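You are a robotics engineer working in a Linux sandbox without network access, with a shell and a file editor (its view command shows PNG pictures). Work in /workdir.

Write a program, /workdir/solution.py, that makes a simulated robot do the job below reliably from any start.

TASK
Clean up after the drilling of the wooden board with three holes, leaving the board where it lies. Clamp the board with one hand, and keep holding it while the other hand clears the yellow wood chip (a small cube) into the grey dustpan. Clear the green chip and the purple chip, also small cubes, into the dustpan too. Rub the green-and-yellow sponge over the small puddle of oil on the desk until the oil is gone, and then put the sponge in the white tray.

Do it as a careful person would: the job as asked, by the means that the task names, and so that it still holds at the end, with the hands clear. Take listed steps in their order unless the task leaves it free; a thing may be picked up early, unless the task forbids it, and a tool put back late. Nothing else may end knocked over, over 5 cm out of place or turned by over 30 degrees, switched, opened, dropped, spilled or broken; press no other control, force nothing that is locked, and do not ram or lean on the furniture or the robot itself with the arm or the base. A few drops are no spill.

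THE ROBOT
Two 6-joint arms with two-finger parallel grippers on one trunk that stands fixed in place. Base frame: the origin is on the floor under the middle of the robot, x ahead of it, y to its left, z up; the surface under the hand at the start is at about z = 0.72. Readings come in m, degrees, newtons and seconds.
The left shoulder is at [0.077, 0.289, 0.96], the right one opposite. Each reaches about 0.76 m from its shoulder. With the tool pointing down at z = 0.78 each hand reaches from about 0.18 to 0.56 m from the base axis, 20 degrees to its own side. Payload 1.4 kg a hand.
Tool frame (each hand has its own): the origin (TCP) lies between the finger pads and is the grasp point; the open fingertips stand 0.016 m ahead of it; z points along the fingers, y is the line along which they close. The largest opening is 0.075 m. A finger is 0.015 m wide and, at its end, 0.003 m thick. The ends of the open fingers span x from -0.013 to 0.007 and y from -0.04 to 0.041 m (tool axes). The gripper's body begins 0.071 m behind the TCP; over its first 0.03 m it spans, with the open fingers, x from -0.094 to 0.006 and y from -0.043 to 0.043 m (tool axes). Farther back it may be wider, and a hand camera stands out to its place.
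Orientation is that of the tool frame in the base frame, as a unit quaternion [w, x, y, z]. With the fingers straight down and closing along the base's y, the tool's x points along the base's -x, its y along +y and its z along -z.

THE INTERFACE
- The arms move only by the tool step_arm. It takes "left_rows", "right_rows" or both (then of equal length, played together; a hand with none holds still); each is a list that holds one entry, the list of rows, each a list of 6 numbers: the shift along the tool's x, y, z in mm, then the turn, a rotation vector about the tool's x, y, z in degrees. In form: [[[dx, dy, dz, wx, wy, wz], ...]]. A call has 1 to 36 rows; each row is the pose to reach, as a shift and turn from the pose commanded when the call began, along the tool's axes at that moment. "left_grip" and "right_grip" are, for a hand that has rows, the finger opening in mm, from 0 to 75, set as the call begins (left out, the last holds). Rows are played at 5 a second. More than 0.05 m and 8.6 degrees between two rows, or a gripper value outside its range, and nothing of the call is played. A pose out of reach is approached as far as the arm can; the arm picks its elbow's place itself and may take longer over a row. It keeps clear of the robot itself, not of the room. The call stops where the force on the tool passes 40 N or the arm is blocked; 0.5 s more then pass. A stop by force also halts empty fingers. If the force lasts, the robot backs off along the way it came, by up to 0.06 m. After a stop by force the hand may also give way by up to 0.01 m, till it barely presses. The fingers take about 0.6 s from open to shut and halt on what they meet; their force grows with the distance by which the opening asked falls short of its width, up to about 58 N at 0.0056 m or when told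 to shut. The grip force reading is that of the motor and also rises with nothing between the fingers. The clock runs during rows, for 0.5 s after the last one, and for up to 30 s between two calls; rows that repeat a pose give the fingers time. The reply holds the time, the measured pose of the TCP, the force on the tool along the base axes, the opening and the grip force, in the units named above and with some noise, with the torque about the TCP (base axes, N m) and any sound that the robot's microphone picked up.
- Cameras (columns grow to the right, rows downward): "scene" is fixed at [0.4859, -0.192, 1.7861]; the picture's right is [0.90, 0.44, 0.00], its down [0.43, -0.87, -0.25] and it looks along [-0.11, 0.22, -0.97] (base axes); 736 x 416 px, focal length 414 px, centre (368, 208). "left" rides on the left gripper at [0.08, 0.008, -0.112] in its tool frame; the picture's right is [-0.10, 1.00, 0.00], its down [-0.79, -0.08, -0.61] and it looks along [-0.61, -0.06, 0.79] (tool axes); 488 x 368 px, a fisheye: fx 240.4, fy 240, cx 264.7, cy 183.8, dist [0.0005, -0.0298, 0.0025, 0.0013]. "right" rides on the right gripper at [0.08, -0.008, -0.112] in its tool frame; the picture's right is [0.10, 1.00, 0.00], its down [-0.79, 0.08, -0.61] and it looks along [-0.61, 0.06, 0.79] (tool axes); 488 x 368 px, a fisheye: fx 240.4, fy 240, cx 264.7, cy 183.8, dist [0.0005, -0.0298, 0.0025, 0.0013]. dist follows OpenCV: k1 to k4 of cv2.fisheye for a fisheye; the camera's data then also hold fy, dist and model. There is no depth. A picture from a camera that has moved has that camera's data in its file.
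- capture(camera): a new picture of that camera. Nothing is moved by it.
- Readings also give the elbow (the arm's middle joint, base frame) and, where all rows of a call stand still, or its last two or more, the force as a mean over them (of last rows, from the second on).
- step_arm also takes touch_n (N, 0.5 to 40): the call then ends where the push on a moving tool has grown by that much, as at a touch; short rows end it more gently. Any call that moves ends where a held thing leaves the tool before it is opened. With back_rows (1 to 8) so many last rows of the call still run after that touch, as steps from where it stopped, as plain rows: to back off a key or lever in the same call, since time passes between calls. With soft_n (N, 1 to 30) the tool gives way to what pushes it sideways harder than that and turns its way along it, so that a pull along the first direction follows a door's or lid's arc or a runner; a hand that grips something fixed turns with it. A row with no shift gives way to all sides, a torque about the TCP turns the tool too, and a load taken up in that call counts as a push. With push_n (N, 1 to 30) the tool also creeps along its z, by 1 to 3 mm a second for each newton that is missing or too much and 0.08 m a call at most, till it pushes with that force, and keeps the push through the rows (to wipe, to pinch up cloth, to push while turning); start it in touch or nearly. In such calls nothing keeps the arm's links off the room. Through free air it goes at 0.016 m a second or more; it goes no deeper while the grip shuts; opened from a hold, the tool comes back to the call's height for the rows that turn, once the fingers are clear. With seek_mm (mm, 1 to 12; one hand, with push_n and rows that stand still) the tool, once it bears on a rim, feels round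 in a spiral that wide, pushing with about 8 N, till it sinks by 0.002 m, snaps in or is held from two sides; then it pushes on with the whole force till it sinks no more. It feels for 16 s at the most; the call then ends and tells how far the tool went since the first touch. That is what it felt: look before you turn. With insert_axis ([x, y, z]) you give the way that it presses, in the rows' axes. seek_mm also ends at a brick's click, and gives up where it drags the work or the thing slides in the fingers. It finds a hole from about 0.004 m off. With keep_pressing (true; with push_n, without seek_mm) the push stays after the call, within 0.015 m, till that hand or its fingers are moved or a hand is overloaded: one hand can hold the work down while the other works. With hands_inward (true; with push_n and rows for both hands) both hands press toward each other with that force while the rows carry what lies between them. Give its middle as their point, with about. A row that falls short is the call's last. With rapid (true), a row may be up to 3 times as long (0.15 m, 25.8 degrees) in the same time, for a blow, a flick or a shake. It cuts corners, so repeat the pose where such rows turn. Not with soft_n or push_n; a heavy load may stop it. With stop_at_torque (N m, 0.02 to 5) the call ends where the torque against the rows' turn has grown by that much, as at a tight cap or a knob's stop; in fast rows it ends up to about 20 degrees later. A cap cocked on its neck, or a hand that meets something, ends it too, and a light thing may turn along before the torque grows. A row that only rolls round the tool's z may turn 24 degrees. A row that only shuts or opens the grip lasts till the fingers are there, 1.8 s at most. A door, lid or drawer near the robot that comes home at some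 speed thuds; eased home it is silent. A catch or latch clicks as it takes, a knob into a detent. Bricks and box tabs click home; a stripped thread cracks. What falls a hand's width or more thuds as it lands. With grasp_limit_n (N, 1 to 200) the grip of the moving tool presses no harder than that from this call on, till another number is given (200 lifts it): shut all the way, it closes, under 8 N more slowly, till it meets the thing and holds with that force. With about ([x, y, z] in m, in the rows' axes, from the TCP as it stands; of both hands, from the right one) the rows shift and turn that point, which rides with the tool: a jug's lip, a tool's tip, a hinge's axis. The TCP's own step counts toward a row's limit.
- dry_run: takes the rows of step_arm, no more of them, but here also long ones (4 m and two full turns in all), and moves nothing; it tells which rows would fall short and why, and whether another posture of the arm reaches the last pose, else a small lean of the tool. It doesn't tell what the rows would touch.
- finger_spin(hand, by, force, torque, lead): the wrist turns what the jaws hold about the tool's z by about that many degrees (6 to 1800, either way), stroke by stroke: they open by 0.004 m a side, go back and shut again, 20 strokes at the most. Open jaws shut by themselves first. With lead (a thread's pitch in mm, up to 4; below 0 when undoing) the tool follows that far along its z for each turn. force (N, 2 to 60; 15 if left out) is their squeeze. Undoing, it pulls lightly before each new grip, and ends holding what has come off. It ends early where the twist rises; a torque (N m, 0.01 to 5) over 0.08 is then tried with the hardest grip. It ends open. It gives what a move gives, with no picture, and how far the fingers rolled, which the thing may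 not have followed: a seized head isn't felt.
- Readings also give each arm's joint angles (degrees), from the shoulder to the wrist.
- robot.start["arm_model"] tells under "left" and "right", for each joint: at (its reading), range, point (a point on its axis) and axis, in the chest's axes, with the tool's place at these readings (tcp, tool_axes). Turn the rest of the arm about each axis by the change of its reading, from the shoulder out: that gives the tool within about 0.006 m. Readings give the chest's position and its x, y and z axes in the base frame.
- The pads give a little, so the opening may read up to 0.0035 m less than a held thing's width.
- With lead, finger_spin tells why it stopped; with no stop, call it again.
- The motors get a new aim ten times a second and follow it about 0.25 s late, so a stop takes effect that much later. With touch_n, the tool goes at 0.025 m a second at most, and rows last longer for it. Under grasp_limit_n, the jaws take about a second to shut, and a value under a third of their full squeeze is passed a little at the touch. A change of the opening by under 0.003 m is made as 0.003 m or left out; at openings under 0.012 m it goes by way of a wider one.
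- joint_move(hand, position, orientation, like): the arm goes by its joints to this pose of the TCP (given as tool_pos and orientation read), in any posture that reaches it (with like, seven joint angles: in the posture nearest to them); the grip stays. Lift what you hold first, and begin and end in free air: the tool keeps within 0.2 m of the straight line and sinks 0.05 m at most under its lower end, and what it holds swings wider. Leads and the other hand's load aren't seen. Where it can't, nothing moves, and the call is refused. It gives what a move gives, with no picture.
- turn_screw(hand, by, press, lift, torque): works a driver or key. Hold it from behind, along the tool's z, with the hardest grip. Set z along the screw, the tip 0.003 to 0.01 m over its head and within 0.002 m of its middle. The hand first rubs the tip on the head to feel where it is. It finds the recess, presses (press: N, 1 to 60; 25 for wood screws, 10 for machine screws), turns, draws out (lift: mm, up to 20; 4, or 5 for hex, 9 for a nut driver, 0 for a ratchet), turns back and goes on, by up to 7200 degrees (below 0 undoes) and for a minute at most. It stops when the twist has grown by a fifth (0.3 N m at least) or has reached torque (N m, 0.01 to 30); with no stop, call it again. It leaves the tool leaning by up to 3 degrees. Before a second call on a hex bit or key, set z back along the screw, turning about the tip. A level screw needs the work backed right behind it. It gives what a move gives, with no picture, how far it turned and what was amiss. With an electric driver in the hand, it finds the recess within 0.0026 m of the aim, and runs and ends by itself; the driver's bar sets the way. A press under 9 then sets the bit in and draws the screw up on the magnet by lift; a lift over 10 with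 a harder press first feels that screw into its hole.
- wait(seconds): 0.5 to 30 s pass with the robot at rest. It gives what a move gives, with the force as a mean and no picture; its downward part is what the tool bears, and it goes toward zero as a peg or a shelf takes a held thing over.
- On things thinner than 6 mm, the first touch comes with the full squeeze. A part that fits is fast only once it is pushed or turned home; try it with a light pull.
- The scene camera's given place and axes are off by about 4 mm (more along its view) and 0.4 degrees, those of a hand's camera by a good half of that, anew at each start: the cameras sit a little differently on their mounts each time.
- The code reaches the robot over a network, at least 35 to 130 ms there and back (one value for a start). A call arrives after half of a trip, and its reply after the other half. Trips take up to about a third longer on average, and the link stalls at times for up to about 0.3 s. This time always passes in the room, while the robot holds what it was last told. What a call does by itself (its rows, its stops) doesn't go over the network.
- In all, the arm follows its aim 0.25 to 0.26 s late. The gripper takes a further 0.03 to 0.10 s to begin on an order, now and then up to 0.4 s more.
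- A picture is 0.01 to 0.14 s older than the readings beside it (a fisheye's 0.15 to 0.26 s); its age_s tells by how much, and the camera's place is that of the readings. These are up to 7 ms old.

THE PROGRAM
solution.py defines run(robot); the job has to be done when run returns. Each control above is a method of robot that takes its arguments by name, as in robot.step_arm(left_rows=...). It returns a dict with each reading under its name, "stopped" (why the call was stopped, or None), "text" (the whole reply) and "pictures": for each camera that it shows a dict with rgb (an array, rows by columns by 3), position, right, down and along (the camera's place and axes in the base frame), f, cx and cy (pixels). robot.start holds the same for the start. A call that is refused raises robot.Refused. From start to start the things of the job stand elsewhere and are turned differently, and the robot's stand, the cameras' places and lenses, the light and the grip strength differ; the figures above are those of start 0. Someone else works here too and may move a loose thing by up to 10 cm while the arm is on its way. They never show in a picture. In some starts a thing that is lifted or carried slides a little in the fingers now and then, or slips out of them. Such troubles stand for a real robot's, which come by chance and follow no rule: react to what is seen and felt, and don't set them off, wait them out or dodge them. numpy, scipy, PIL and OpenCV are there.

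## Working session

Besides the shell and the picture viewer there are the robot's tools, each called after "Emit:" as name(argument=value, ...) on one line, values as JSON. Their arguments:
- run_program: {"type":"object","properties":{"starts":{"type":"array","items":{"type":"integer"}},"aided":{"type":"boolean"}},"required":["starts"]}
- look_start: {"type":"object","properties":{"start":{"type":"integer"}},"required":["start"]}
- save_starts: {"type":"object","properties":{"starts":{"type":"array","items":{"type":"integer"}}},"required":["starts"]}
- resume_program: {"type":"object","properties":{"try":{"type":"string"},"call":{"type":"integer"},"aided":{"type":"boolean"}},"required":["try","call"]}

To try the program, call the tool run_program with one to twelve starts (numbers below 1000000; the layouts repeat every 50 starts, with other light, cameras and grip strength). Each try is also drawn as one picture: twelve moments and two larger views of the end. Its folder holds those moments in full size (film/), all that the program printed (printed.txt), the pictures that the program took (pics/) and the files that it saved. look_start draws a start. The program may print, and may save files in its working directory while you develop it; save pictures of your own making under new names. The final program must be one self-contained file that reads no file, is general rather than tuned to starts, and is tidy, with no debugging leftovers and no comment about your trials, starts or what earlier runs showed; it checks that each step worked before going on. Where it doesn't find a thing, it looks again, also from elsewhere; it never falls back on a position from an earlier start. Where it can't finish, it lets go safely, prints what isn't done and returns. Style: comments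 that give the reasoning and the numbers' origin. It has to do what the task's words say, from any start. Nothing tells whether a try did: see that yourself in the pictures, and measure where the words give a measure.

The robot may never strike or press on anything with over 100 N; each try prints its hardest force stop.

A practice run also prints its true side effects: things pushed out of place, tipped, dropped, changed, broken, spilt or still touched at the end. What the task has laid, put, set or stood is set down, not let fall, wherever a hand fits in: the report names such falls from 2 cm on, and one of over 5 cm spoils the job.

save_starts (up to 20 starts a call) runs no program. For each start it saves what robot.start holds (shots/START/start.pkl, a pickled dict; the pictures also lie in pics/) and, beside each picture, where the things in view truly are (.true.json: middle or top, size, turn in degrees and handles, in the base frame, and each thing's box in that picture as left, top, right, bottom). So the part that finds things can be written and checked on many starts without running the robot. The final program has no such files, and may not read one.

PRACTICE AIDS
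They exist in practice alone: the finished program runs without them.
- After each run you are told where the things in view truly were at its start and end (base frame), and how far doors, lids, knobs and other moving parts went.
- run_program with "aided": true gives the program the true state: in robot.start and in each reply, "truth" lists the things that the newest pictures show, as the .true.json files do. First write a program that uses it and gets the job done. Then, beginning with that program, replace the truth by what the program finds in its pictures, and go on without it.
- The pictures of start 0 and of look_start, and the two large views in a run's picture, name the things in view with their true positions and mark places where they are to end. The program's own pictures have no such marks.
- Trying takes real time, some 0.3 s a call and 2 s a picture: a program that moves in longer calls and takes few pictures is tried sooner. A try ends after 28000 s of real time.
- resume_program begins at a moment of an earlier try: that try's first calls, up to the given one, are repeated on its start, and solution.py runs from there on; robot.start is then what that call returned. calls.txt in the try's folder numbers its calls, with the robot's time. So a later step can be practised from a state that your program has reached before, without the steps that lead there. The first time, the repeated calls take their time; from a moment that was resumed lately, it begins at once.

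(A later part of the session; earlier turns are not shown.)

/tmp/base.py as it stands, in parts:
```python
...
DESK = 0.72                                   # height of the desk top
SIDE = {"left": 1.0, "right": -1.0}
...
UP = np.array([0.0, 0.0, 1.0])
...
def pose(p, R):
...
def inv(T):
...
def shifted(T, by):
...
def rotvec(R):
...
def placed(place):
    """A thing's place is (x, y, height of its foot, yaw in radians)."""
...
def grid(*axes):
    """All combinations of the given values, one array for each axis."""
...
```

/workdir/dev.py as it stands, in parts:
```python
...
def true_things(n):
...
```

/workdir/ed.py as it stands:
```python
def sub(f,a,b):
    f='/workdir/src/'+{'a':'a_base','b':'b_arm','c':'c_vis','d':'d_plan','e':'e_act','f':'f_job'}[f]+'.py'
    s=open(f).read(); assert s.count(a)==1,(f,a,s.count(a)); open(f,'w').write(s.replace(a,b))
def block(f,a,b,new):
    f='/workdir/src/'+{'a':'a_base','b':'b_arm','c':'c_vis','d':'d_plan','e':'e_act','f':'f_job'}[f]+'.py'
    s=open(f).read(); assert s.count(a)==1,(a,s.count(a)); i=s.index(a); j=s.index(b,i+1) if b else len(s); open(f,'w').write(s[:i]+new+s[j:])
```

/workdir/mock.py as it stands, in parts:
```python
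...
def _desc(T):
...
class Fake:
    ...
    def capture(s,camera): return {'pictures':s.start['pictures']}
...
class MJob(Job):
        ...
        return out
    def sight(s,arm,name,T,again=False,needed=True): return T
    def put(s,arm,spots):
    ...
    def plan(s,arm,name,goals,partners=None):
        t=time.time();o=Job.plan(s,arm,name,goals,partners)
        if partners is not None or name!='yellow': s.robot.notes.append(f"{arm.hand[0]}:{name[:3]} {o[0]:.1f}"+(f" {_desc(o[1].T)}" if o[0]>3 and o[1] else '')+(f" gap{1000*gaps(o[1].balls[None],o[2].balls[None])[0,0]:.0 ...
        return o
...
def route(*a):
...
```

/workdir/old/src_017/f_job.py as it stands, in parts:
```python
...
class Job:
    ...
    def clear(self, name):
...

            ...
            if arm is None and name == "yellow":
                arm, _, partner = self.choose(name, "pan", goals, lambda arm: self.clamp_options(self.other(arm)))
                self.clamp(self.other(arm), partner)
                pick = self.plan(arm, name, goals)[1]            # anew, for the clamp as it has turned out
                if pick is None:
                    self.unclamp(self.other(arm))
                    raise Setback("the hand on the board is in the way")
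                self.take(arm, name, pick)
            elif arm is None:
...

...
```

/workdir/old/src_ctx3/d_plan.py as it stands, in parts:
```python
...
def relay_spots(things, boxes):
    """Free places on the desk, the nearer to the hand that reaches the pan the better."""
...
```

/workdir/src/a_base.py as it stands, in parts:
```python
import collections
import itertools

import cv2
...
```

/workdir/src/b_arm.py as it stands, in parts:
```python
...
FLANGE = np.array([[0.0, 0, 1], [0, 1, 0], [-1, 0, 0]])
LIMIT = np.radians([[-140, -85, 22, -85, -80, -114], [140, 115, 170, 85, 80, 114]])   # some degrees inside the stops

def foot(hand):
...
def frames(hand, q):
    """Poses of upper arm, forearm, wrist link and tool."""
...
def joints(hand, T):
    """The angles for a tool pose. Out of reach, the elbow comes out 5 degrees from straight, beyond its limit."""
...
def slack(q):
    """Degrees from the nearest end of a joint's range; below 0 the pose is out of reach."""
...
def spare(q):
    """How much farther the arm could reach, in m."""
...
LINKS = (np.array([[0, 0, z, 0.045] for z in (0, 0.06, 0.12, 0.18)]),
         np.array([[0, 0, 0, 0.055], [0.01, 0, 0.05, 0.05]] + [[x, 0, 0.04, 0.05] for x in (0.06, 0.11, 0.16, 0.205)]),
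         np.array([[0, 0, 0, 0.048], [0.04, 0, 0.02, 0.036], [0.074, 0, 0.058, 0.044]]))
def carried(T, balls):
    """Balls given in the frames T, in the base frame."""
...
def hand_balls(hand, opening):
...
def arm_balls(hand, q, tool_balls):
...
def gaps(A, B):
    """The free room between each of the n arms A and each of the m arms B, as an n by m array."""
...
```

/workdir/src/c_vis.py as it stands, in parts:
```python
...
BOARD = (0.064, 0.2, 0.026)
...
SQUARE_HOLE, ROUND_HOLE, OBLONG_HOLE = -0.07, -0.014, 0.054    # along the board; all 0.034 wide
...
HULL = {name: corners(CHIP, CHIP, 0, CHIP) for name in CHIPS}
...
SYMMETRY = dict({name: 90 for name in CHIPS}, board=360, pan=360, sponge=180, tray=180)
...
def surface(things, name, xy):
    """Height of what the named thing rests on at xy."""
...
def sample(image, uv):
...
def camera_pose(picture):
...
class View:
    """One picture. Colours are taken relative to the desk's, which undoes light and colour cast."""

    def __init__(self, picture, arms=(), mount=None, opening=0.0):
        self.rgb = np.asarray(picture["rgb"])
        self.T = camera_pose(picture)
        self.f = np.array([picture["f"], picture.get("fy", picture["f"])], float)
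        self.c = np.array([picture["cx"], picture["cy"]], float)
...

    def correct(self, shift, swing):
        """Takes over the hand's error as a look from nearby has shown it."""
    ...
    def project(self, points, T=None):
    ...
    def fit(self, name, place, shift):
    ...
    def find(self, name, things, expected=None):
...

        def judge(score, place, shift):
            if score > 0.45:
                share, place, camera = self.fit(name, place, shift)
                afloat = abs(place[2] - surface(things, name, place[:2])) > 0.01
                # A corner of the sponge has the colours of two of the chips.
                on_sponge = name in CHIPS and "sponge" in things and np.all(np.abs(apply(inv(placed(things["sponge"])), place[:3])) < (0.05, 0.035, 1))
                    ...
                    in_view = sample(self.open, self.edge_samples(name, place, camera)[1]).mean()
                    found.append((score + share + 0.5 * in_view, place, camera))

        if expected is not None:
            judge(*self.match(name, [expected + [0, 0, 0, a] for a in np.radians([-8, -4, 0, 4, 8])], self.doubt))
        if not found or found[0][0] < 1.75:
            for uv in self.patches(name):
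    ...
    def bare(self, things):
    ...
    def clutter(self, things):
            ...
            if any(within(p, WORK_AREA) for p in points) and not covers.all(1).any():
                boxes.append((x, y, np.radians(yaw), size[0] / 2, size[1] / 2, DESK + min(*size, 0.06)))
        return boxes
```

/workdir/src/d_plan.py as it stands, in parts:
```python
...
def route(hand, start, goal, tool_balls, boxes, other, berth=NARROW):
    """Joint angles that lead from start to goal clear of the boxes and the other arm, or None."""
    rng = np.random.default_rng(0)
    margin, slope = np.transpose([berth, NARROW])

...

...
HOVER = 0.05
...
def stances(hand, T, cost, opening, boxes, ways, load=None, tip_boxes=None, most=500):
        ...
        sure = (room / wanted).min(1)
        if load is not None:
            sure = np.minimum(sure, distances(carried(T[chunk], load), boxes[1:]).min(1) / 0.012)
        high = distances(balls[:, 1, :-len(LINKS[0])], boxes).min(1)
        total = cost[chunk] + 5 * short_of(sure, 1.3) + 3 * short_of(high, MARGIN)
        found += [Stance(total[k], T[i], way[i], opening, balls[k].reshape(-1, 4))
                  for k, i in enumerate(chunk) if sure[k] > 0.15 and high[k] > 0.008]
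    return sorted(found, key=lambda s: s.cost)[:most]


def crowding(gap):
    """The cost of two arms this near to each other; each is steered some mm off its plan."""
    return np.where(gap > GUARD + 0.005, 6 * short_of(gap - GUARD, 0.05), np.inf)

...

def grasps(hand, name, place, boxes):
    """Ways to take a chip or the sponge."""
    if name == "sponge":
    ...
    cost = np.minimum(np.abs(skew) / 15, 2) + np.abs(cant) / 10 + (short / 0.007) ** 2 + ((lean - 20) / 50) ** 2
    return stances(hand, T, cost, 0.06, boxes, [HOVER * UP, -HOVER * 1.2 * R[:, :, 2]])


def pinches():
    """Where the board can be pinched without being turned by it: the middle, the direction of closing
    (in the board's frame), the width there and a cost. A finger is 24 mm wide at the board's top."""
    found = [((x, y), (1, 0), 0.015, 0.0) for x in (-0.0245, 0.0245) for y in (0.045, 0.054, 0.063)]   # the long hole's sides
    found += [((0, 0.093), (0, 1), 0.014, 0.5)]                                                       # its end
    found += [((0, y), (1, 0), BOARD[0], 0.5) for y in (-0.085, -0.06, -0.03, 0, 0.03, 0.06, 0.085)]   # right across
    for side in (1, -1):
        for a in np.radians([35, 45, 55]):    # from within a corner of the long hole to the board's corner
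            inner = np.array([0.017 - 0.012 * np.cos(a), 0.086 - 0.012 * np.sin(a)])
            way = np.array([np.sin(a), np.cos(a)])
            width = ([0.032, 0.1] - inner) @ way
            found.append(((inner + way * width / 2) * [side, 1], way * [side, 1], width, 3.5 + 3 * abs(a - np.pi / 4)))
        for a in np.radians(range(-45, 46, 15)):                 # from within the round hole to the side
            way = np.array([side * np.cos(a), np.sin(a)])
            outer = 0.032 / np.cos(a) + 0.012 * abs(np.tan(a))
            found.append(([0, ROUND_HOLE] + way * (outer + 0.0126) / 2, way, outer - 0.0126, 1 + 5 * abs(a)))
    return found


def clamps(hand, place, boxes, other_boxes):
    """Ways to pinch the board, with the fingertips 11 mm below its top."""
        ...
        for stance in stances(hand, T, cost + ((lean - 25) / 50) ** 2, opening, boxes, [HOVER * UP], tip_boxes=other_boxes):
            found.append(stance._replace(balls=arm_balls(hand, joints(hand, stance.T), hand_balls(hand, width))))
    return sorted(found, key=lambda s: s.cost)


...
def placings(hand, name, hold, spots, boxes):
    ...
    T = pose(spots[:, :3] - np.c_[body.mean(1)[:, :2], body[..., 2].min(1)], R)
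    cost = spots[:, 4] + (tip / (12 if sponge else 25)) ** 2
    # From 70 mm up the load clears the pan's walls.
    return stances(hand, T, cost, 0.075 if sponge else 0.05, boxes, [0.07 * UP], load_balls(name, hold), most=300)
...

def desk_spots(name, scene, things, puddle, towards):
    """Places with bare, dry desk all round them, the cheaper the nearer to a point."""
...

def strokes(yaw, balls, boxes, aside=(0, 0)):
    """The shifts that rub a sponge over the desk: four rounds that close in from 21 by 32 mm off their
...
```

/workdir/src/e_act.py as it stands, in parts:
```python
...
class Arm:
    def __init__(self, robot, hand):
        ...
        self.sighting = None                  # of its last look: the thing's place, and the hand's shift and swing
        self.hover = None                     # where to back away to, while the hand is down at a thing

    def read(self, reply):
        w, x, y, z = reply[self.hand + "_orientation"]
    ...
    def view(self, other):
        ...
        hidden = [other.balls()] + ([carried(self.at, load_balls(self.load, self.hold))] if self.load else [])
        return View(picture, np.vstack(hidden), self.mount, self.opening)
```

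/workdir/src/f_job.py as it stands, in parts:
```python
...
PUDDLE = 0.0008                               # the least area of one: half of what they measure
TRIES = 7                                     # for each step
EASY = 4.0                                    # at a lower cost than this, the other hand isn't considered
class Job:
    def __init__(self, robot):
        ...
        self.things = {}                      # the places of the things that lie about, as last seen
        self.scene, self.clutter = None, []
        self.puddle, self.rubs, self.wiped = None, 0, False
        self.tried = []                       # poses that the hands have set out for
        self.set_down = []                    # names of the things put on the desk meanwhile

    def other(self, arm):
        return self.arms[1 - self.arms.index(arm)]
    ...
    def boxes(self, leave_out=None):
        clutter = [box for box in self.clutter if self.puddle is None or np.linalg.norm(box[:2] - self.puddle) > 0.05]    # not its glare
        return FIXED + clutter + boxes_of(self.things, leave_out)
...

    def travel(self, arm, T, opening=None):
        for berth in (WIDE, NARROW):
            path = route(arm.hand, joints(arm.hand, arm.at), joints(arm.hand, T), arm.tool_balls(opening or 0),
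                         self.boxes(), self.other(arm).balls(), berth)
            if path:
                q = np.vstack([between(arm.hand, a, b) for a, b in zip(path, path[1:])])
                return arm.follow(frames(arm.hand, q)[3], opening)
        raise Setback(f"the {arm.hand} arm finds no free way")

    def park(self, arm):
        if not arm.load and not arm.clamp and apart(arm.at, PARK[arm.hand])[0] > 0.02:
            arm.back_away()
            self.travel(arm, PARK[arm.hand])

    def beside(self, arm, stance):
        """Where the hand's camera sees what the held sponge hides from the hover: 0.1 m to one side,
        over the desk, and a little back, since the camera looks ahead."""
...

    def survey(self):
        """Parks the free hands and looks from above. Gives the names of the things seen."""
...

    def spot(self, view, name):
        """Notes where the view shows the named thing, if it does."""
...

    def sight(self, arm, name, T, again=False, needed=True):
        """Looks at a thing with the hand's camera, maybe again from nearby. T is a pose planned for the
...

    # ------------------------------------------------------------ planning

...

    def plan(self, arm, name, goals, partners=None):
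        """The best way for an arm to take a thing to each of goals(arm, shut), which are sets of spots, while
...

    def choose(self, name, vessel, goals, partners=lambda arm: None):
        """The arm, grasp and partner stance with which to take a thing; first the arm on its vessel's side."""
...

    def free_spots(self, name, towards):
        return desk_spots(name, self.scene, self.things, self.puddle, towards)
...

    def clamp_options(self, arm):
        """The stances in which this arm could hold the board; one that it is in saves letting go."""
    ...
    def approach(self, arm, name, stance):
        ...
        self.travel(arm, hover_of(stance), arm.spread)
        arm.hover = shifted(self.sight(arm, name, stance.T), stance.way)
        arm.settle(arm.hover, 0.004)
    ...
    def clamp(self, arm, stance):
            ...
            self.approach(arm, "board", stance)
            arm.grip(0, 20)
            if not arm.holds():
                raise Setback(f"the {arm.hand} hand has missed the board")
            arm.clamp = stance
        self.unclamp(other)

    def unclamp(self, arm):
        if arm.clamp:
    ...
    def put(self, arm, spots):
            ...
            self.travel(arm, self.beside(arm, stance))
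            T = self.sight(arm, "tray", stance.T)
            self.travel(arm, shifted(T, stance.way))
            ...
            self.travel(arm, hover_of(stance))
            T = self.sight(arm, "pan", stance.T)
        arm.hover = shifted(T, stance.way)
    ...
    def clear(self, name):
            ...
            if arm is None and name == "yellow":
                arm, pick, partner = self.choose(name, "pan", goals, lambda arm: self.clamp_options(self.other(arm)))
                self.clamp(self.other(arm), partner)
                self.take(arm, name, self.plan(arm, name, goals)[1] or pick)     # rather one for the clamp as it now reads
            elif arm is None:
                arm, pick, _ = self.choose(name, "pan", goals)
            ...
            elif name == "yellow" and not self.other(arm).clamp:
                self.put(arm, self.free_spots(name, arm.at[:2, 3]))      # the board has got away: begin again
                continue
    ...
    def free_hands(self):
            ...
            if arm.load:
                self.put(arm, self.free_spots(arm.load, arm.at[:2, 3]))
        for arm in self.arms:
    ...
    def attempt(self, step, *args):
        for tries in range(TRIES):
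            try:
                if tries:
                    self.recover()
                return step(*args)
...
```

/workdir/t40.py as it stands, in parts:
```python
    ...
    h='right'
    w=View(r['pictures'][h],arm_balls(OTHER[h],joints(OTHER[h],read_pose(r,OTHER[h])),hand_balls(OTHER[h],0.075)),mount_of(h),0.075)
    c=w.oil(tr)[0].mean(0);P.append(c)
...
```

View /workdir/v/a.png

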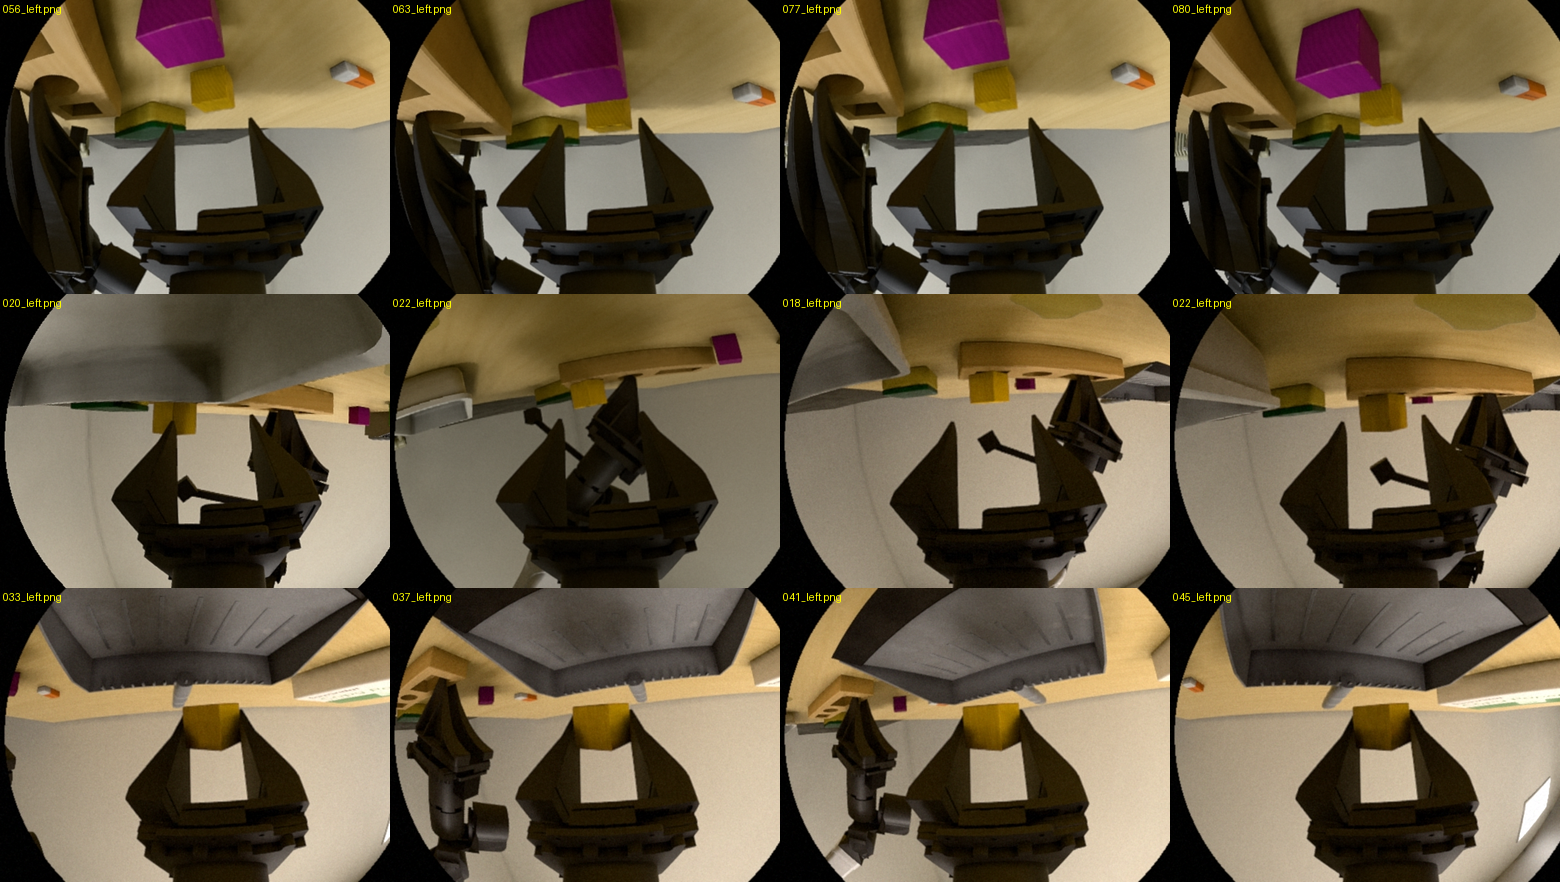

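```bash
cd /workdir && python t26.py pan 0.582 0.221 0.72 179 0.03 runs/022_start78/pics/0{33,45}_left.png; grep -v "^  \[" runs/022_start85/log.txt | grep -A8 "plan left purple" | cut -c1-200 | head -24;  grep -v "^  \[" runs/022_start53/log.txt | grep -A4 "plan left purple" | cut -c1-140 | head -14
```

```text
runs/022_start78/pics/033_left.png 0.65 0.8 [ 0.    0.    0.   -0.07] [-0.015 -0.001  0.    -0.045] [ 1.108 -0.9   -0.   ]
runs/022_start78/pics/045_left.png 0.63 0.79 [ 0.    0.    0.   -0.14] [-0.016 -0.002  0.    -0.057] [ 1.313 -1.696  0.   ]
plan left purple 2.2 0.2s pick 1.7 [ 0.514 -0.075  0.738] h+12 l45 c0 partner 0.0 [ 0.27  -0.47   0.981] h-20 l0 c-0 gap 301
sight purple [ 14.5 -11.3   0. ] 4.2 dz -2.4 tilt [1.9 0.6] share 0.73
sight purple [28.3  5.4 -0. ] 13.5 dz 2.9 tilt [ 0.4 -0.8] share 0.57
## Setback: the purple has been moved
survey boa(0.444 -0.093 0.720 -3) pan(0.439 0.192 0.720 7) tra(0.259 -0.334 0.720 87) spo(0.493 -0.276 0.720 47) pur(0.521 -0.074 0.720 27) yel(0.442 0.209 0.725 -67) gre(0.438 0.149 0.725 -44) unseen
plan left purple 2.2 0.2s pick 1.9 [ 0.515 -0.067  0.744] h-48 l30 c0 partner 0.0 [ 0.27  -0.47   0.982] h-21 l1 c-0 gap 375
sight purple [ 10.2 -14.    0. ] 1.3 dz -4.3 tilt [ 0.6 -0.1] share 1.00
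sight purple [-1.1 -0.3  0. ] -0.4 dz 0.1 tilt [0.5 0.4] share 1.00
arrived purple
put left purple
sight pan [6.8 0.4 0. ] 2.3 dz 1.2 tilt [-0.1  1.6] share 0.88
sight purple [ 3.8 -2.2  0. ] 1.1 dz 1.8 tilt [-0.4  1.3] share 0.74
survey boa(0.444 -0.093 0.720 -3) pan(0.439 0.192 0.720 7) tra(0.259 -0.334 0.720 87) spo(0.493 -0.276 0.720 47) yel(0.442 0.209 0.725 -67) gre(0.438 0.149 0.725 -44) pur(0.409 0.257 0.725 -74) unseen
plan right sponge 1.2 0.1s pick 0.1 [ 0.491 -0.279  0.749] h+47 l5 c0 partner 0.0 [0.268 0.469 0.978] h+20 l0 c0 gap 519
plan left purple 3.0 0.1s pick 2.7 [ 0.612 -0.033  0.738] h-38 l45 c0 partner 0.0 [ 0.267 -0.47   0.981] h-20 l-0 c0 gap 425
sight purple [30.3 -7.1 -0. ] -7.3 dz 13.8 tilt [-2.3 -0.8] share 1.00
TEXT left_joint angles: [28.5, 83.9, 0.0, 16.0, 30.5, 79.4, -12.8]
## Setback: the left arm was stopped: it fell short
TEXT left_joint angles: [28.4, 89.4, 0.0, 18.7, 35.3, 79.9, -12.9]
--
plan left purple 3.1 0.1s pick 2.7 [ 0.613 -0.028  0.74 ] h-67 l50 c0 partner 0.0 [ 0.267 -0.47   0.982] h-20 l0 c0 gap 451
sight purple [ 30.6 -14.    0. ] -7.2 dz 12.7 tilt [-1.7 -0.3] share 1.00
sight purple [11.4 -5.1  0. ] 0.6 dz -2.0 tilt [0.1 0.3] share 1.00
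## Setback: the purple has been moved
survey boa(0.470 -0.016 0.720 26) pan(0.509 0.279 0.720 9) tra(0.307 -0.264 0.720 31) spo(0.483 -0.296 0.720 10) pur(0.618 -0.039 0.720 8) y
plan left purple 3.3 0.1s pick 3.0 [ 0.612 -0.03   0.741] h-52 l45 c0 partner 0.0 [ 0.267 -0.471  0.982] h-20 l0 c0 gap 437
sight purple [30.5 -9.5  0. ] -7.8 dz 13.4 tilt [-1.9 -0.7] share 1.00
TEXT left_joint angles: [26.5, 81.5, 0.0, 16.2, 37.7, 68.4, -25.7]
```

View /workdir/v/a.png

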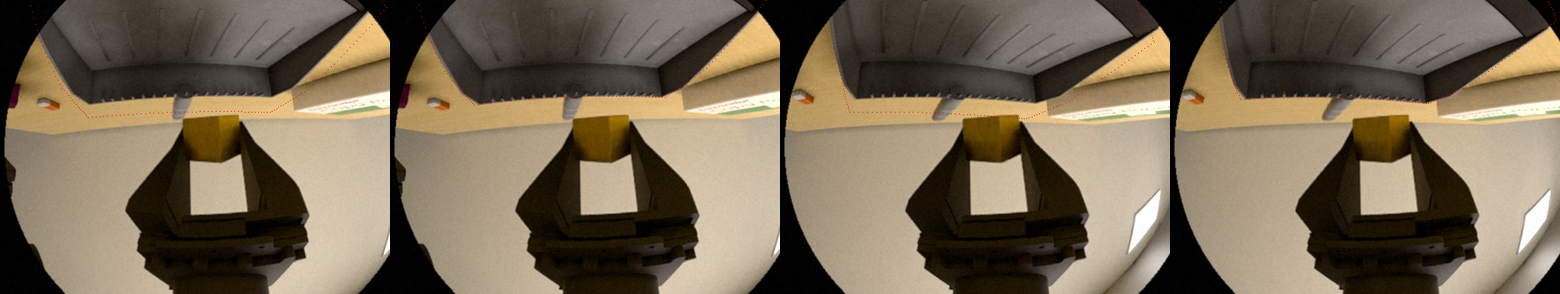

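```bash
cd /workdir && mkdir -p old/src_022 && cp src/*.py old/src_022/ && cat > t42.py <<'EOF'
import sys
sys.argv=['x']
exec(open('mock.py').read().split("if __name__")[0])
out=[]
for n in range(50):
    th=true_things(n);s=''
    for name in ('yellow','purple','sponge','green'):
        B=FIXED+boxes_of(th,name);b={}
        for h in SIDE:
            g=grasps(h,name,th[name],B)
            sp=[1000*spare(joints(h,np.array([p.T,hover_of(p)]))).min() for p in g]
            b[h]=(max([x for x,p in zip(sp,g) if p.cost<6],default=-1),max(sp,default=-1))
        m=b['left'] if name=='yellow' else max(b.values())
        if m[0]<45: s+=f" {name[:3]} {m[0]:.0f}/{m[1]:.0f}"
    if s: out.append(f'{n}:{s}')
print(*out,sep=' | ')
EOF
python t42.py
```

```text
12: pur 40/66 | 13: pur -1/7 | 22: yel -1/6 pur 23/47 | 24: pur 30/46 | 25: yel 42/52 | 27: pur -1/4 | 33: pur 23/42 | 36: pur 43/47 | 37: yel 21/32 | 39: pur 11/31 | 43: pur -1/10 | 49: yel 28/39
```

```bash
cd /workdir && cat > e1.py <<'EOF'
from ed import *
sub('b','''LIMIT = np.radians([[-140, -85, 22, -85, -80, -114], [140, 115, 170, 85, 80, 114]])   # some degrees inside the stops''',
'''# Some degrees inside the stops. The elbow keeps 11 degrees from straight: nearer, the hand can't be steered.
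LIMIT = np.radians([[-140, -85, 25, -85, -80, -114], [140, 115, 170, 85, 80, 114]])''')
# ---- vision
sub('c','''        def judge(score, place, shift):
            if score > 0.45:
                share, place, camera = self.fit(name, place, shift)
                afloat = abs(place[2] - surface(things, name, place[:2])) > 0.01
''','''        def judge(score, place, shift, trust=0.0):
            if score > 0.45:
                share, place, camera = self.fit(name, place, shift)
                # A hand may see a thing beside what it is known to lie on.
                afloat = abs(place[2] - surface(things, name, place[:2])) > 0.01 and not (trust and self.tool is not None)
''')
sub('c','found.append((score + share + 0.5 * in_view, place, camera))','found.append((score + share + 0.5 * in_view + trust, place, camera))')
sub('c','''np.radians([-8, -4, 0, 4, 8])], self.doubt))
        if not found or found[0][0] < 1.75:''','''np.radians([-8, -4, 0, 4, 8])], self.doubt), trust=0.25)
        if not found or found[0][0] < 2:''')
sub('c','''                boxes.append((x, y, np.radians(yaw), size[0] / 2, size[1] / 2, DESK + min(*size, 0.06)))
        return boxes''','''                boxes.append((x, y, np.radians(yaw), size[0] / 2, size[1] / 2, DESK + min(*size, 0.06)))
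        return np.reshape(boxes, (-1, 6))''')
# ---- planning
sub('d','''        if load is not None:
            sure = np.minimum(sure, distances(carried(T[chunk], load), boxes[1:]).min(1) / 0.012)
        high = distances(balls[:, 1, :-len(LINKS[0])], boxes).min(1)
        total = cost[chunk] + 5 * short_of(sure, 1.3) + 3 * short_of(high, MARGIN)
''','''        high = distances(balls[:, 1, :-len(LINKS[0])], boxes).min(1)
        total = cost[chunk] + 3 * short_of(high, MARGIN)
        if load is None:
            eye = carried(shifted(T[chunk], way[chunk] / 2), np.array([[0.08, 0, -0.112, 0]]))
            sight = eye + (carried(T[chunk], np.array([[0, 0, 0.01, 0]])) - eye) * np.linspace(0.2, 0.8, 7)[:, None]
            total += 4 * short_of(distances(sight, (tip_boxes or boxes)[1:]).min(1), 0.018)      # something may hide the thing
        else:
            sure = np.minimum(sure, distances(carried(T[chunk], load), boxes[1:]).min(1) / 0.012)
        total += 5 * short_of(sure, 1.3)
''')
sub('d','''def grasps(hand, name, place, boxes):
    """Ways to take a chip or the sponge."""''','''def grasps(hand, name, place, boxes, most=500):
    """Ways to take a chip or the sponge."""''')
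sub('d','''[HOVER * UP, -HOVER * 1.2 * R[:, :, 2]])''','''[HOVER * UP, -HOVER * 1.2 * R[:, :, 2]], most=most)''')
block('d','def pinches():','def clamps(','''def pinches():
    """Where the board can be pinched without being turned by it: the middle, the direction of closing
    (in the board's frame), the width there and a cost. A finger is 24 mm wide at the board's top,
    so it bears 12.6 mm from the middle of the round hole."""
    found = [((x, y), (1, 0), 0.015, 0.0) for x in (-0.0245, 0.0245) for y in (0.045, 0.054, 0.063)]   # the long hole's sides
    found += [((0, 0.093), (0, 1), 0.014, 0.5), ((0, 0.0103), (0, 1), 0.0234, 1.5)]                    # its ends
    found += [((x, ROUND_HOLE), (1, 0), 0.0194, 1.0) for x in (-0.0223, 0.0223)]                      # the round hole's sides
    found += [((0, y), (1, 0), BOARD[0], 0.5) for y in (-0.085, -0.06, -0.03, 0, 0.03, 0.06, 0.085)]   # right across
    for side, a in itertools.product((1, -1), np.radians([35, 45, 55])):     # from a corner of the long hole to the board's
        inner = np.array([0.017 - 0.012 * np.cos(a), 0.086 - 0.012 * np.sin(a)])
        way = np.array([np.sin(a), np.cos(a)])
        width = ([0.032, 0.1] - inner) @ way
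        found.append(((inner + way * width / 2) * [side, 1], way * [side, 1], width, 3.5 + 3 * abs(a - np.pi / 4)))
    return found


''')
sub('d','''stance._replace(balls=arm_balls(hand, joints(hand, stance.T), hand_balls(hand, width)))''','''stance._replace(balls=arm_balls(hand, joints(hand, stance.T), hand_balls(hand, width)), shut=width)''')
sub('d','''    cost = spots[:, 4] + (tip / (12 if sponge else 25)) ** 2
''','''    steep = np.maximum(np.degrees(np.arccos(-R[:, 2, 2].clip(-1, 1))) - 30, 0)     # then the camera is too low to see well
    cost = spots[:, 4] + (tip / (12 if sponge else 25)) ** 2 + (steep / 20) ** 2
''')
block('d','def desk_spots(','def strokes(','''def desk_spots(name, scene, things, puddle):
    """Places with bare, dry desk all round them: x, y and a cost for too little of it."""
    xy = grid(np.arange(0.3, 0.62, 0.03), np.arange(-0.3, 0.31, 0.03)).T
    free = cv2.distanceTransform((scene.bare(things) & scene.wood()).astype(np.uint8), cv2.DIST_L2, 3)
    room = sample(free, scene.project(np.c_[xy, np.full(len(xy), DESK)])) * (scene.T[2, 3] - DESK) / scene.f[0]
    if puddle is not None:
        room = np.minimum(room, np.linalg.norm(xy - puddle, axis=1) - 0.03)
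    room -= np.linalg.norm(HULL[name][:, :2], axis=1).max()
    return np.c_[xy, 4 * short_of(room, 0.035)][room > 0]


''')
sub('d','''    rng = np.random.default_rng(0)
''','''    rng = np.random.default_rng()
''')
sub('e','''        self.hover = None                     # where to back away to, while the hand is down at a thing
''','''        self.hover = None                     # where to back away to, while the hand is down at a thing
        self.trail = []                       # the poses by which it has come here
''')
# ---- job
sub('f','''        self.scene, self.clutter = None, []
''','''        self.scene, self.clutter = None, np.zeros((0, 6))
        self.bias, self.drift = np.zeros(3), np.zeros(3)         # the scene camera's error: as made up for, and still to be
''')
sub('f','''        self.set_down = []                    # names of the things put on the desk meanwhile
''','''        self.set_down = []                    # names of the things put on the desk meanwhile
        self.setbacks = 0                     # in the step at hand
''')
sub('f','''np.linalg.norm(box[:2] - self.puddle) > 0.05]    # not its glare''','''np.linalg.norm(box[:2] - self.puddle) > 0.05]    # not its glare''')
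block('f','    def travel(','    def park(','''    def travel(self, arm, T, opening=None):
        """Goes to T; out of a tight place, first some way back as it came."""
        for back, berth in itertools.product((0, 5, 15), (WIDE, NARROW)):
            poses = [arm.at] + arm.trail[::-1][:back]
            path = route(arm.hand, joints(arm.hand, poses[-1]), joints(arm.hand, T), arm.tool_balls(opening or 0),
                         self.boxes(), self.other(arm).balls(), berth)
            if path:
                q = np.vstack([between(arm.hand, a, b) for a, b in zip(path, path[1:])])
                poses = poses[1:] + list(frames(arm.hand, q)[3])
                arm.trail = []
                arm.follow(poses, opening)
                arm.trail = poses
                return
        raise Setback(f"the {arm.hand} arm finds no free way")

''')
block('f','    def survey(self):','    def spot(','''    def realign(self):
        """Shifts all that is known to where a hand has last seen things: the scene camera is off
        by up to 20 mm, and near the end of an arm's reach that decides."""
        shift, self.drift = self.drift, np.zeros(3)
        self.bias = self.bias + shift
        self.things = {name: place + [*shift, 0] for name, place in self.things.items()}
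        self.tried = [shifted(T, shift) for T in self.tried]
        self.clutter[:, :2] += shift[:2]
        if self.scene is not None:
            self.scene.T = shifted(self.scene.T, shift)
        if self.puddle is not None:
            self.puddle = self.puddle + shift[:2]

    def survey(self):
        """Parks the free hands and looks from above. Gives the names of the things seen."""
        for arm in self.arms:
            self.park(arm)
        self.realign()
        self.scene = View(self.robot.capture(camera="scene")["pictures"]["scene"], np.vstack([arm.balls() for arm in self.arms]), self.bias)
        held = [arm.load or arm.clamp and "board" for arm in self.arms]
        hidden = [name for name, place in self.things.items() if sample(self.scene.open, self.scene.project([place[:3]]))[0] < 1]
        seen = [name for name in THINGS if name not in held + hidden and self.spot(self.scene, name)]
        self.clutter = self.scene.clutter(self.things)
        if self.puddle is None:
            self.spot(self.scene, "oil")
        return seen

''')
sub('c','''    def __init__(self, picture, arms=(), mount=None, opening=0.0):
        self.rgb = np.asarray(picture["rgb"])
        self.T = camera_pose(picture)
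''','''    def __init__(self, picture, arms=(), bias=0.0, mount=None, opening=0.0):
        self.rgb = np.asarray(picture["rgb"])
        self.T = shifted(camera_pose(picture), bias)
''')
sub('e','''View(picture, np.vstack(hidden), self.mount, self.opening)''','''View(picture, np.vstack(hidden), mount=self.mount, opening=self.opening)''')
block('f','    def sight(','    # ------------------------------------------------------------ planning','''    def sight(self, arm, name, stance, again=False, needed=True):
        """Looks at a thing with the hand's camera, maybe again from nearby. The stance is planned for the
        thing's known place; gives what the hand has to read in order to lie so to the thing as it truly is."""
        view = arm.view(self.other(arm))
        read = view.tool
        known = expected = self.things[name]
        if again:
            expected = arm.sighting[0]
            view.correct(*arm.sighting[1:])
        found = view.find(name, self.things, expected)
        if found:
            place, true = found[0], found[1] @ inv(arm.mount)
            period = np.radians(SYMMETRY[name])
            place[3] = known[3] + (place[3] - known[3] + period / 2) % period - period / 2
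            off = (place - known)[:3] * [1, 1, 0]
            if np.linalg.norm(place[:3] - known[:3]) > 0.04 or abs(place[3] - known[3]) > 0.3:      # beyond both cameras' errors
                self.things[name] = place
                self.drift = off * 0.01 / max(np.linalg.norm(off), 0.04)     # a little, in case they are that far apart
                raise Setback(f"the {name} has been moved")
        if found and not (again and np.linalg.norm(place[:3] - expected[:3]) > 0.015):              # two good looks agree within 5 mm
            arm.sighting, self.drift = (place, true[:3, 3] - read[:3, 3], true[:3, :3] @ read[:3, :3].T), 0.8 * off
        elif needed:
            del self.things[name]
            raise Setback(f"the {arm.hand} hand doesn't see the {name}")
        place, shift, swing = arm.sighting
        T = stance.T
        seen = placed(place) @ inv(placed(known)) @ T
        # A few degrees matter less than reach and room: near their ends, the turn is left out.
        turns = Rotation.from_rotvec(np.outer((1, 0.5, 0), rotvec(swing.T @ seen[:3, :3] @ T[:3, :3].T))).as_matrix()
        options = pose(seen[:3, 3] - shift, turns @ T[:3, :3])
        q = joints(arm.hand, np.stack([options, shifted(options, stance.way)], 1))
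        room = gaps(self.other(arm).balls()[None], arm_balls(arm.hand, q, arm.tool_balls()).reshape(3, -1, 4))[0]
        cost = [0, 0.3, 1.2] + 6 * short_of(room - GUARD, 0.03) + strain(q).max(1)
        cost[(slack(q).min(1) < 0) | (room < GUARD - 0.003)] = np.inf
        if cost.min() == np.inf:
            raise Setback(f"as the {arm.hand} hand sees the {name}, it can't get there this way")
        return options[cost.argmin()]

''')
s=open('src/f_job.py').read()
s=s.replace('self.sight(arm, name, stance.T','self.sight(arm, name, stance').replace('self.sight(arm, "tray", stance.T','self.sight(arm, "tray", stance').replace('self.sight(arm, "pan", stance.T','self.sight(arm, "pan", stance')
open('src/f_job.py','w').write(s)
block('f','    def plan(self','    def choose(','''    def pairing(self, picks, partners):
        return self.costs(picks)[:, None] + self.costs(partners) + crowding(gaps(bulk(picks), bulk(partners)))

    def plan(self, arm, name, goals, partners=None):
        """The best way for an arm to take a thing to each of goals(arm, shut), which are sets of spots, while
        the other arm is in one of the partner stances, or where it is now. Gives cost, grasp and partner."""
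        if partners is None:
            partners = [Stance(0, self.other(arm).at, balls=self.other(arm).balls())]
        picks = grasps(arm.hand, name, self.things[name], self.boxes(name))
        best = (np.inf, None, None)
        if not picks or not partners:
            return best
        total = self.pairing(picks, partners)
        goals = functools.cache(goals)
        for _ in range(25):
            i, j = np.unravel_index(total.argmin(), total.shape)
            if total[i, j] >= best[0] - 0.3:
                break
            pick, partner = picks[i], partners[j]
            hold = hold_of(name, self.things[name], pick.T)
            puts = [self.placing(arm, name, hold, spots, partner.balls) for spots in goals(arm, pick.shut)]
            cost = total[i, j] + sum(put.cost for put in puts)
            if cost < best[0]:
                park, there, on = joints(arm.hand, np.array([PARK[arm.hand], hover_of(pick), hover_of(puts[0])]))
                empty = hand_balls(arm.hand, pick.opening)
                if (route(arm.hand, park, there, empty, self.boxes(), partner.balls)
                        and route(arm.hand, there, on, np.vstack([empty, load_balls(name, hold)]), self.boxes(name), partner.balls)):
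                    best = (cost, pick, partner)
            total[np.ix_(alike(picks, pick.T), alike(partners, partner.T))] = np.inf
        return best

''')
sub('a','import collections\n','import collections\nimport functools\n')
block('f','    def free_spots(','    def clamp_options(','''    def relay_spots(self, arm, name, taker, extra=0.0):
        """Places where the arm could put a thing on the desk for the taker to have it again. They cost
        what that would; for the yellow chip, with the taker's other hand on the board."""
        boxes, holder = self.boxes(name), self.other(taker)
        partners = [Stance(0, PARK[holder.hand], balls=arm_balls(holder.hand, joints(holder.hand, PARK[holder.hand]), holder.tool_balls()))]
        if name == "yellow":
            partners = clamps(holder.hand, self.things["board"], boxes, self.boxes("board"))[:300:4]
        spots = []
        for x, y, cost in desk_spots(name, self.scene, self.things, self.puddle):
            away = [(x, y) - foot(hand)[:2] for hand in (taker.hand, arm.hand)]
            yaw = np.arctan2(away[0][1], away[0][0])             # square to the taker, the sponge lengthwise
            picks = np.linalg.norm(away, axis=1).max() < 0.68 and grasps(taker.hand, name, np.array([x, y, DESK, yaw]), boxes, 30)
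            if picks and partners:
                cost += self.pairing(picks, partners).min() + 2 * np.linalg.norm(away[1]) + extra
                spots += [[x, y, DESK, yaw + np.radians(a + b), cost + abs(b) / 30]
                          for a in range(0, 360, SYMMETRY[name]) for b in (0, -15, 15, -30, 30)]
        return np.array([spot for spot in spots if spot[4] < np.inf]).reshape(-1, 5)

    def chip_spots(self, arm, name):
        """In the pan or, if only the other hand gets there, on the desk for that hand to take it on. With the
        yellow chip the hands then have to change over at the board, so that is kept for when all else has failed."""
        pan = self.things["pan"]
        if SIDE[arm.hand] * pan[1] > 0:
            return pan_spots(pan)
        extra = max(14 - 5 * self.setbacks, 0) * (name == "yellow") + 10 * self.set_down.count(name)
        return np.vstack([pan_spots(pan), self.relay_spots(arm, name, self.other(arm), extra)])

    def sponge_spots(self, arm, shut):
        """What the sponge is still to be taken to. Held by a corner, it is first laid lengthwise before the arm."""
        if shut == BY_CORNER:
            count = self.set_down.count("sponge")
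            return [self.relay_spots(arm, "sponge", arm, 10 * count) if count < 3 else []]
        oil = [] if self.wiped or self.puddle is None else [wipe_spots(self.puddle, self.boxes("sponge"))]
        return oil + [tray_spots(self.things["tray"])]

''')
sub('f','''            arm.grip(0, 20)
            if not arm.holds():
''','''            arm.grip(0, 20)
            if not arm.holds() or abs(arm.opening - stance.shut) > 0.006:
''')
sub('f','''            arm.clamp = stance
        self.unclamp(other)
''','''            arm.clamp = stance
        self.unclamp(other)
        self.realign()
''')
sub('f','''                arm, pick, partner = self.choose(name, "pan", goals, lambda arm: self.clamp_options(self.other(arm)))
                self.clamp(self.other(arm), partner)
                self.take(arm, name, self.plan(arm, name, goals)[1] or pick)     # rather one for the clamp as it now reads
''','''                arm, _, partner = self.choose(name, "pan", goals, lambda arm: self.clamp_options(self.other(arm)))
                self.clamp(self.other(arm), partner)
                pick = self.plan(arm, name, goals)[1]            # anew, for the clamp as it has turned out
                if pick is None:
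                    raise Setback("the hand on the board is in the way")
                self.take(arm, name, pick)
''')
sub('f','self.put(arm, self.free_spots(name, arm.at[:2, 3]))      # the board','self.put(arm, self.relay_spots(arm, name, arm))          # the board')
sub('f','self.put(arm, self.free_spots(arm.load, arm.at[:2, 3]))','self.put(arm, self.relay_spots(arm, arm.load, arm))')
sub('f','''        for tries in range(TRIES):
            try:
                if tries:
''','''        for self.setbacks in range(TRIES):
            try:
                if self.setbacks:
''')
sub('f','TRIES = 7 ','TRIES = 8 ')
s=open('mock.py').read()
s=s.replace("def sight(s,arm,name,T,again=False,needed=True): return T","def sight(s,arm,name,stance,again=False,needed=True): return stance.T")
s=s.replace("""f" {_desc(o[1].T)}" if o[0]>3 and o[1] else '')""","""f" {_desc(o[1].T)} s{1000*spare(joints(arm.hand,o[1].T)):.0f}" if o[0]>3 and o[1] else '')""")
open('mock.py','w').write(s)
for f in ('t26.py','t31.py','t40.py'):
    s=open(f).read().replace(",mount_of(",",0,mount_of(");open(f,'w').write(s)
EOF
python e1.py && sh build.sh && (timeout 560 python mock.py 2 3 6 12 22 25 > /tmp/a.txt 2>&1 &  timeout 560 python mock.py 28 30 35 39 40 44 > /tmp/b.txt 2>&1; wait); cat /tmp/a.txt /tmp/b.txt | cut -c1-600
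```

```text
2 l:yel 7.9 h-13 l55 s53 gap21 | r:yel 17.3 h-73 l-5 s105 gap61 | Setback: the right hand has missed the board | l:yel 8.7 h-13 l55 s53 gap21 | r:yel 12.3 h-73 l-5 s105 gap61 10s | Setback: the right hand has missed the board | l:yel 8.8 h-28 l60 s90 gap22 | r:yel 7.3 h-73 l-5 s105 gap61 | Setback: the left hand has missed the board | l:yel 8.8 h-28 l60 s90 gap22 | r:yel 3.6 h+17 l40 s243 gap59 | Setback: the left hand has missed the board | l:yel 8.8 h-28 l60 s90 gap22 | r:yel 4.1 h-73 l-5 s105 gap61 10s | Setback: the left hand has missed the board | l:yel 8.8 h-28 l60 s90 gap22 | r:yel 4.4 
3 l:yel 16.4 h-104 l60 s7 gap19 | r:yel 17.8 h+61 l45 s168 gap45 21s | l:gre 0.7 | l:pur 3.9 h-42 l50 s29 | r:spo 1.2 | ok  32s
6 l:yel 11.3 h-32 l60 s50 gap18 | r:yel inf 19s | Setback: the right hand has missed the board | l:yel 12.1 h-32 l60 s50 gap18 10s | r:yel inf | Setback: the right hand has missed the board | l:yel 12.9 h-32 l60 s50 gap18 9s | r:yel inf 10s | Setback: the right hand has missed the board | l:yel 13.6 h-47 l60 s53 gap17 12s | r:yel inf 9s | l:gre 0.7 | l:pur 1.4 | r:spo 3.8 h-1 l5 s88 | ok  89s
28 l:yel 8.4 h-12 l60 s115 gap24 | r:yel 19.8 h-57 l5 s93 gap58 17s | Setback: the right hand has missed the board | l:yel 8.6 h-12 l60 s115 gap23 | r:yel 14.8 h-57 l5 s93 gap58 14s | Setback: the right hand has missed the board | l:yel 9.2 h-12 l60 s115 gap24 | r:yel 9.8 h-57 l5 s93 gap58 17s | Setback: the right hand has missed the board | l:yel 9.4 h-12 l60 s115 gap23 8s | r:yel 5.8 h-57 l5 s93 gap58 14s | Setback: the left hand has missed the board | l:yel 9.4 h-12 l60 s115 gap23 | r:yel 6.0 h-57 l-5 s83 gap61 16s | Setback: the left hand has missed the board | l:yel 9.4 h-12 l60 s115 gap2
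```

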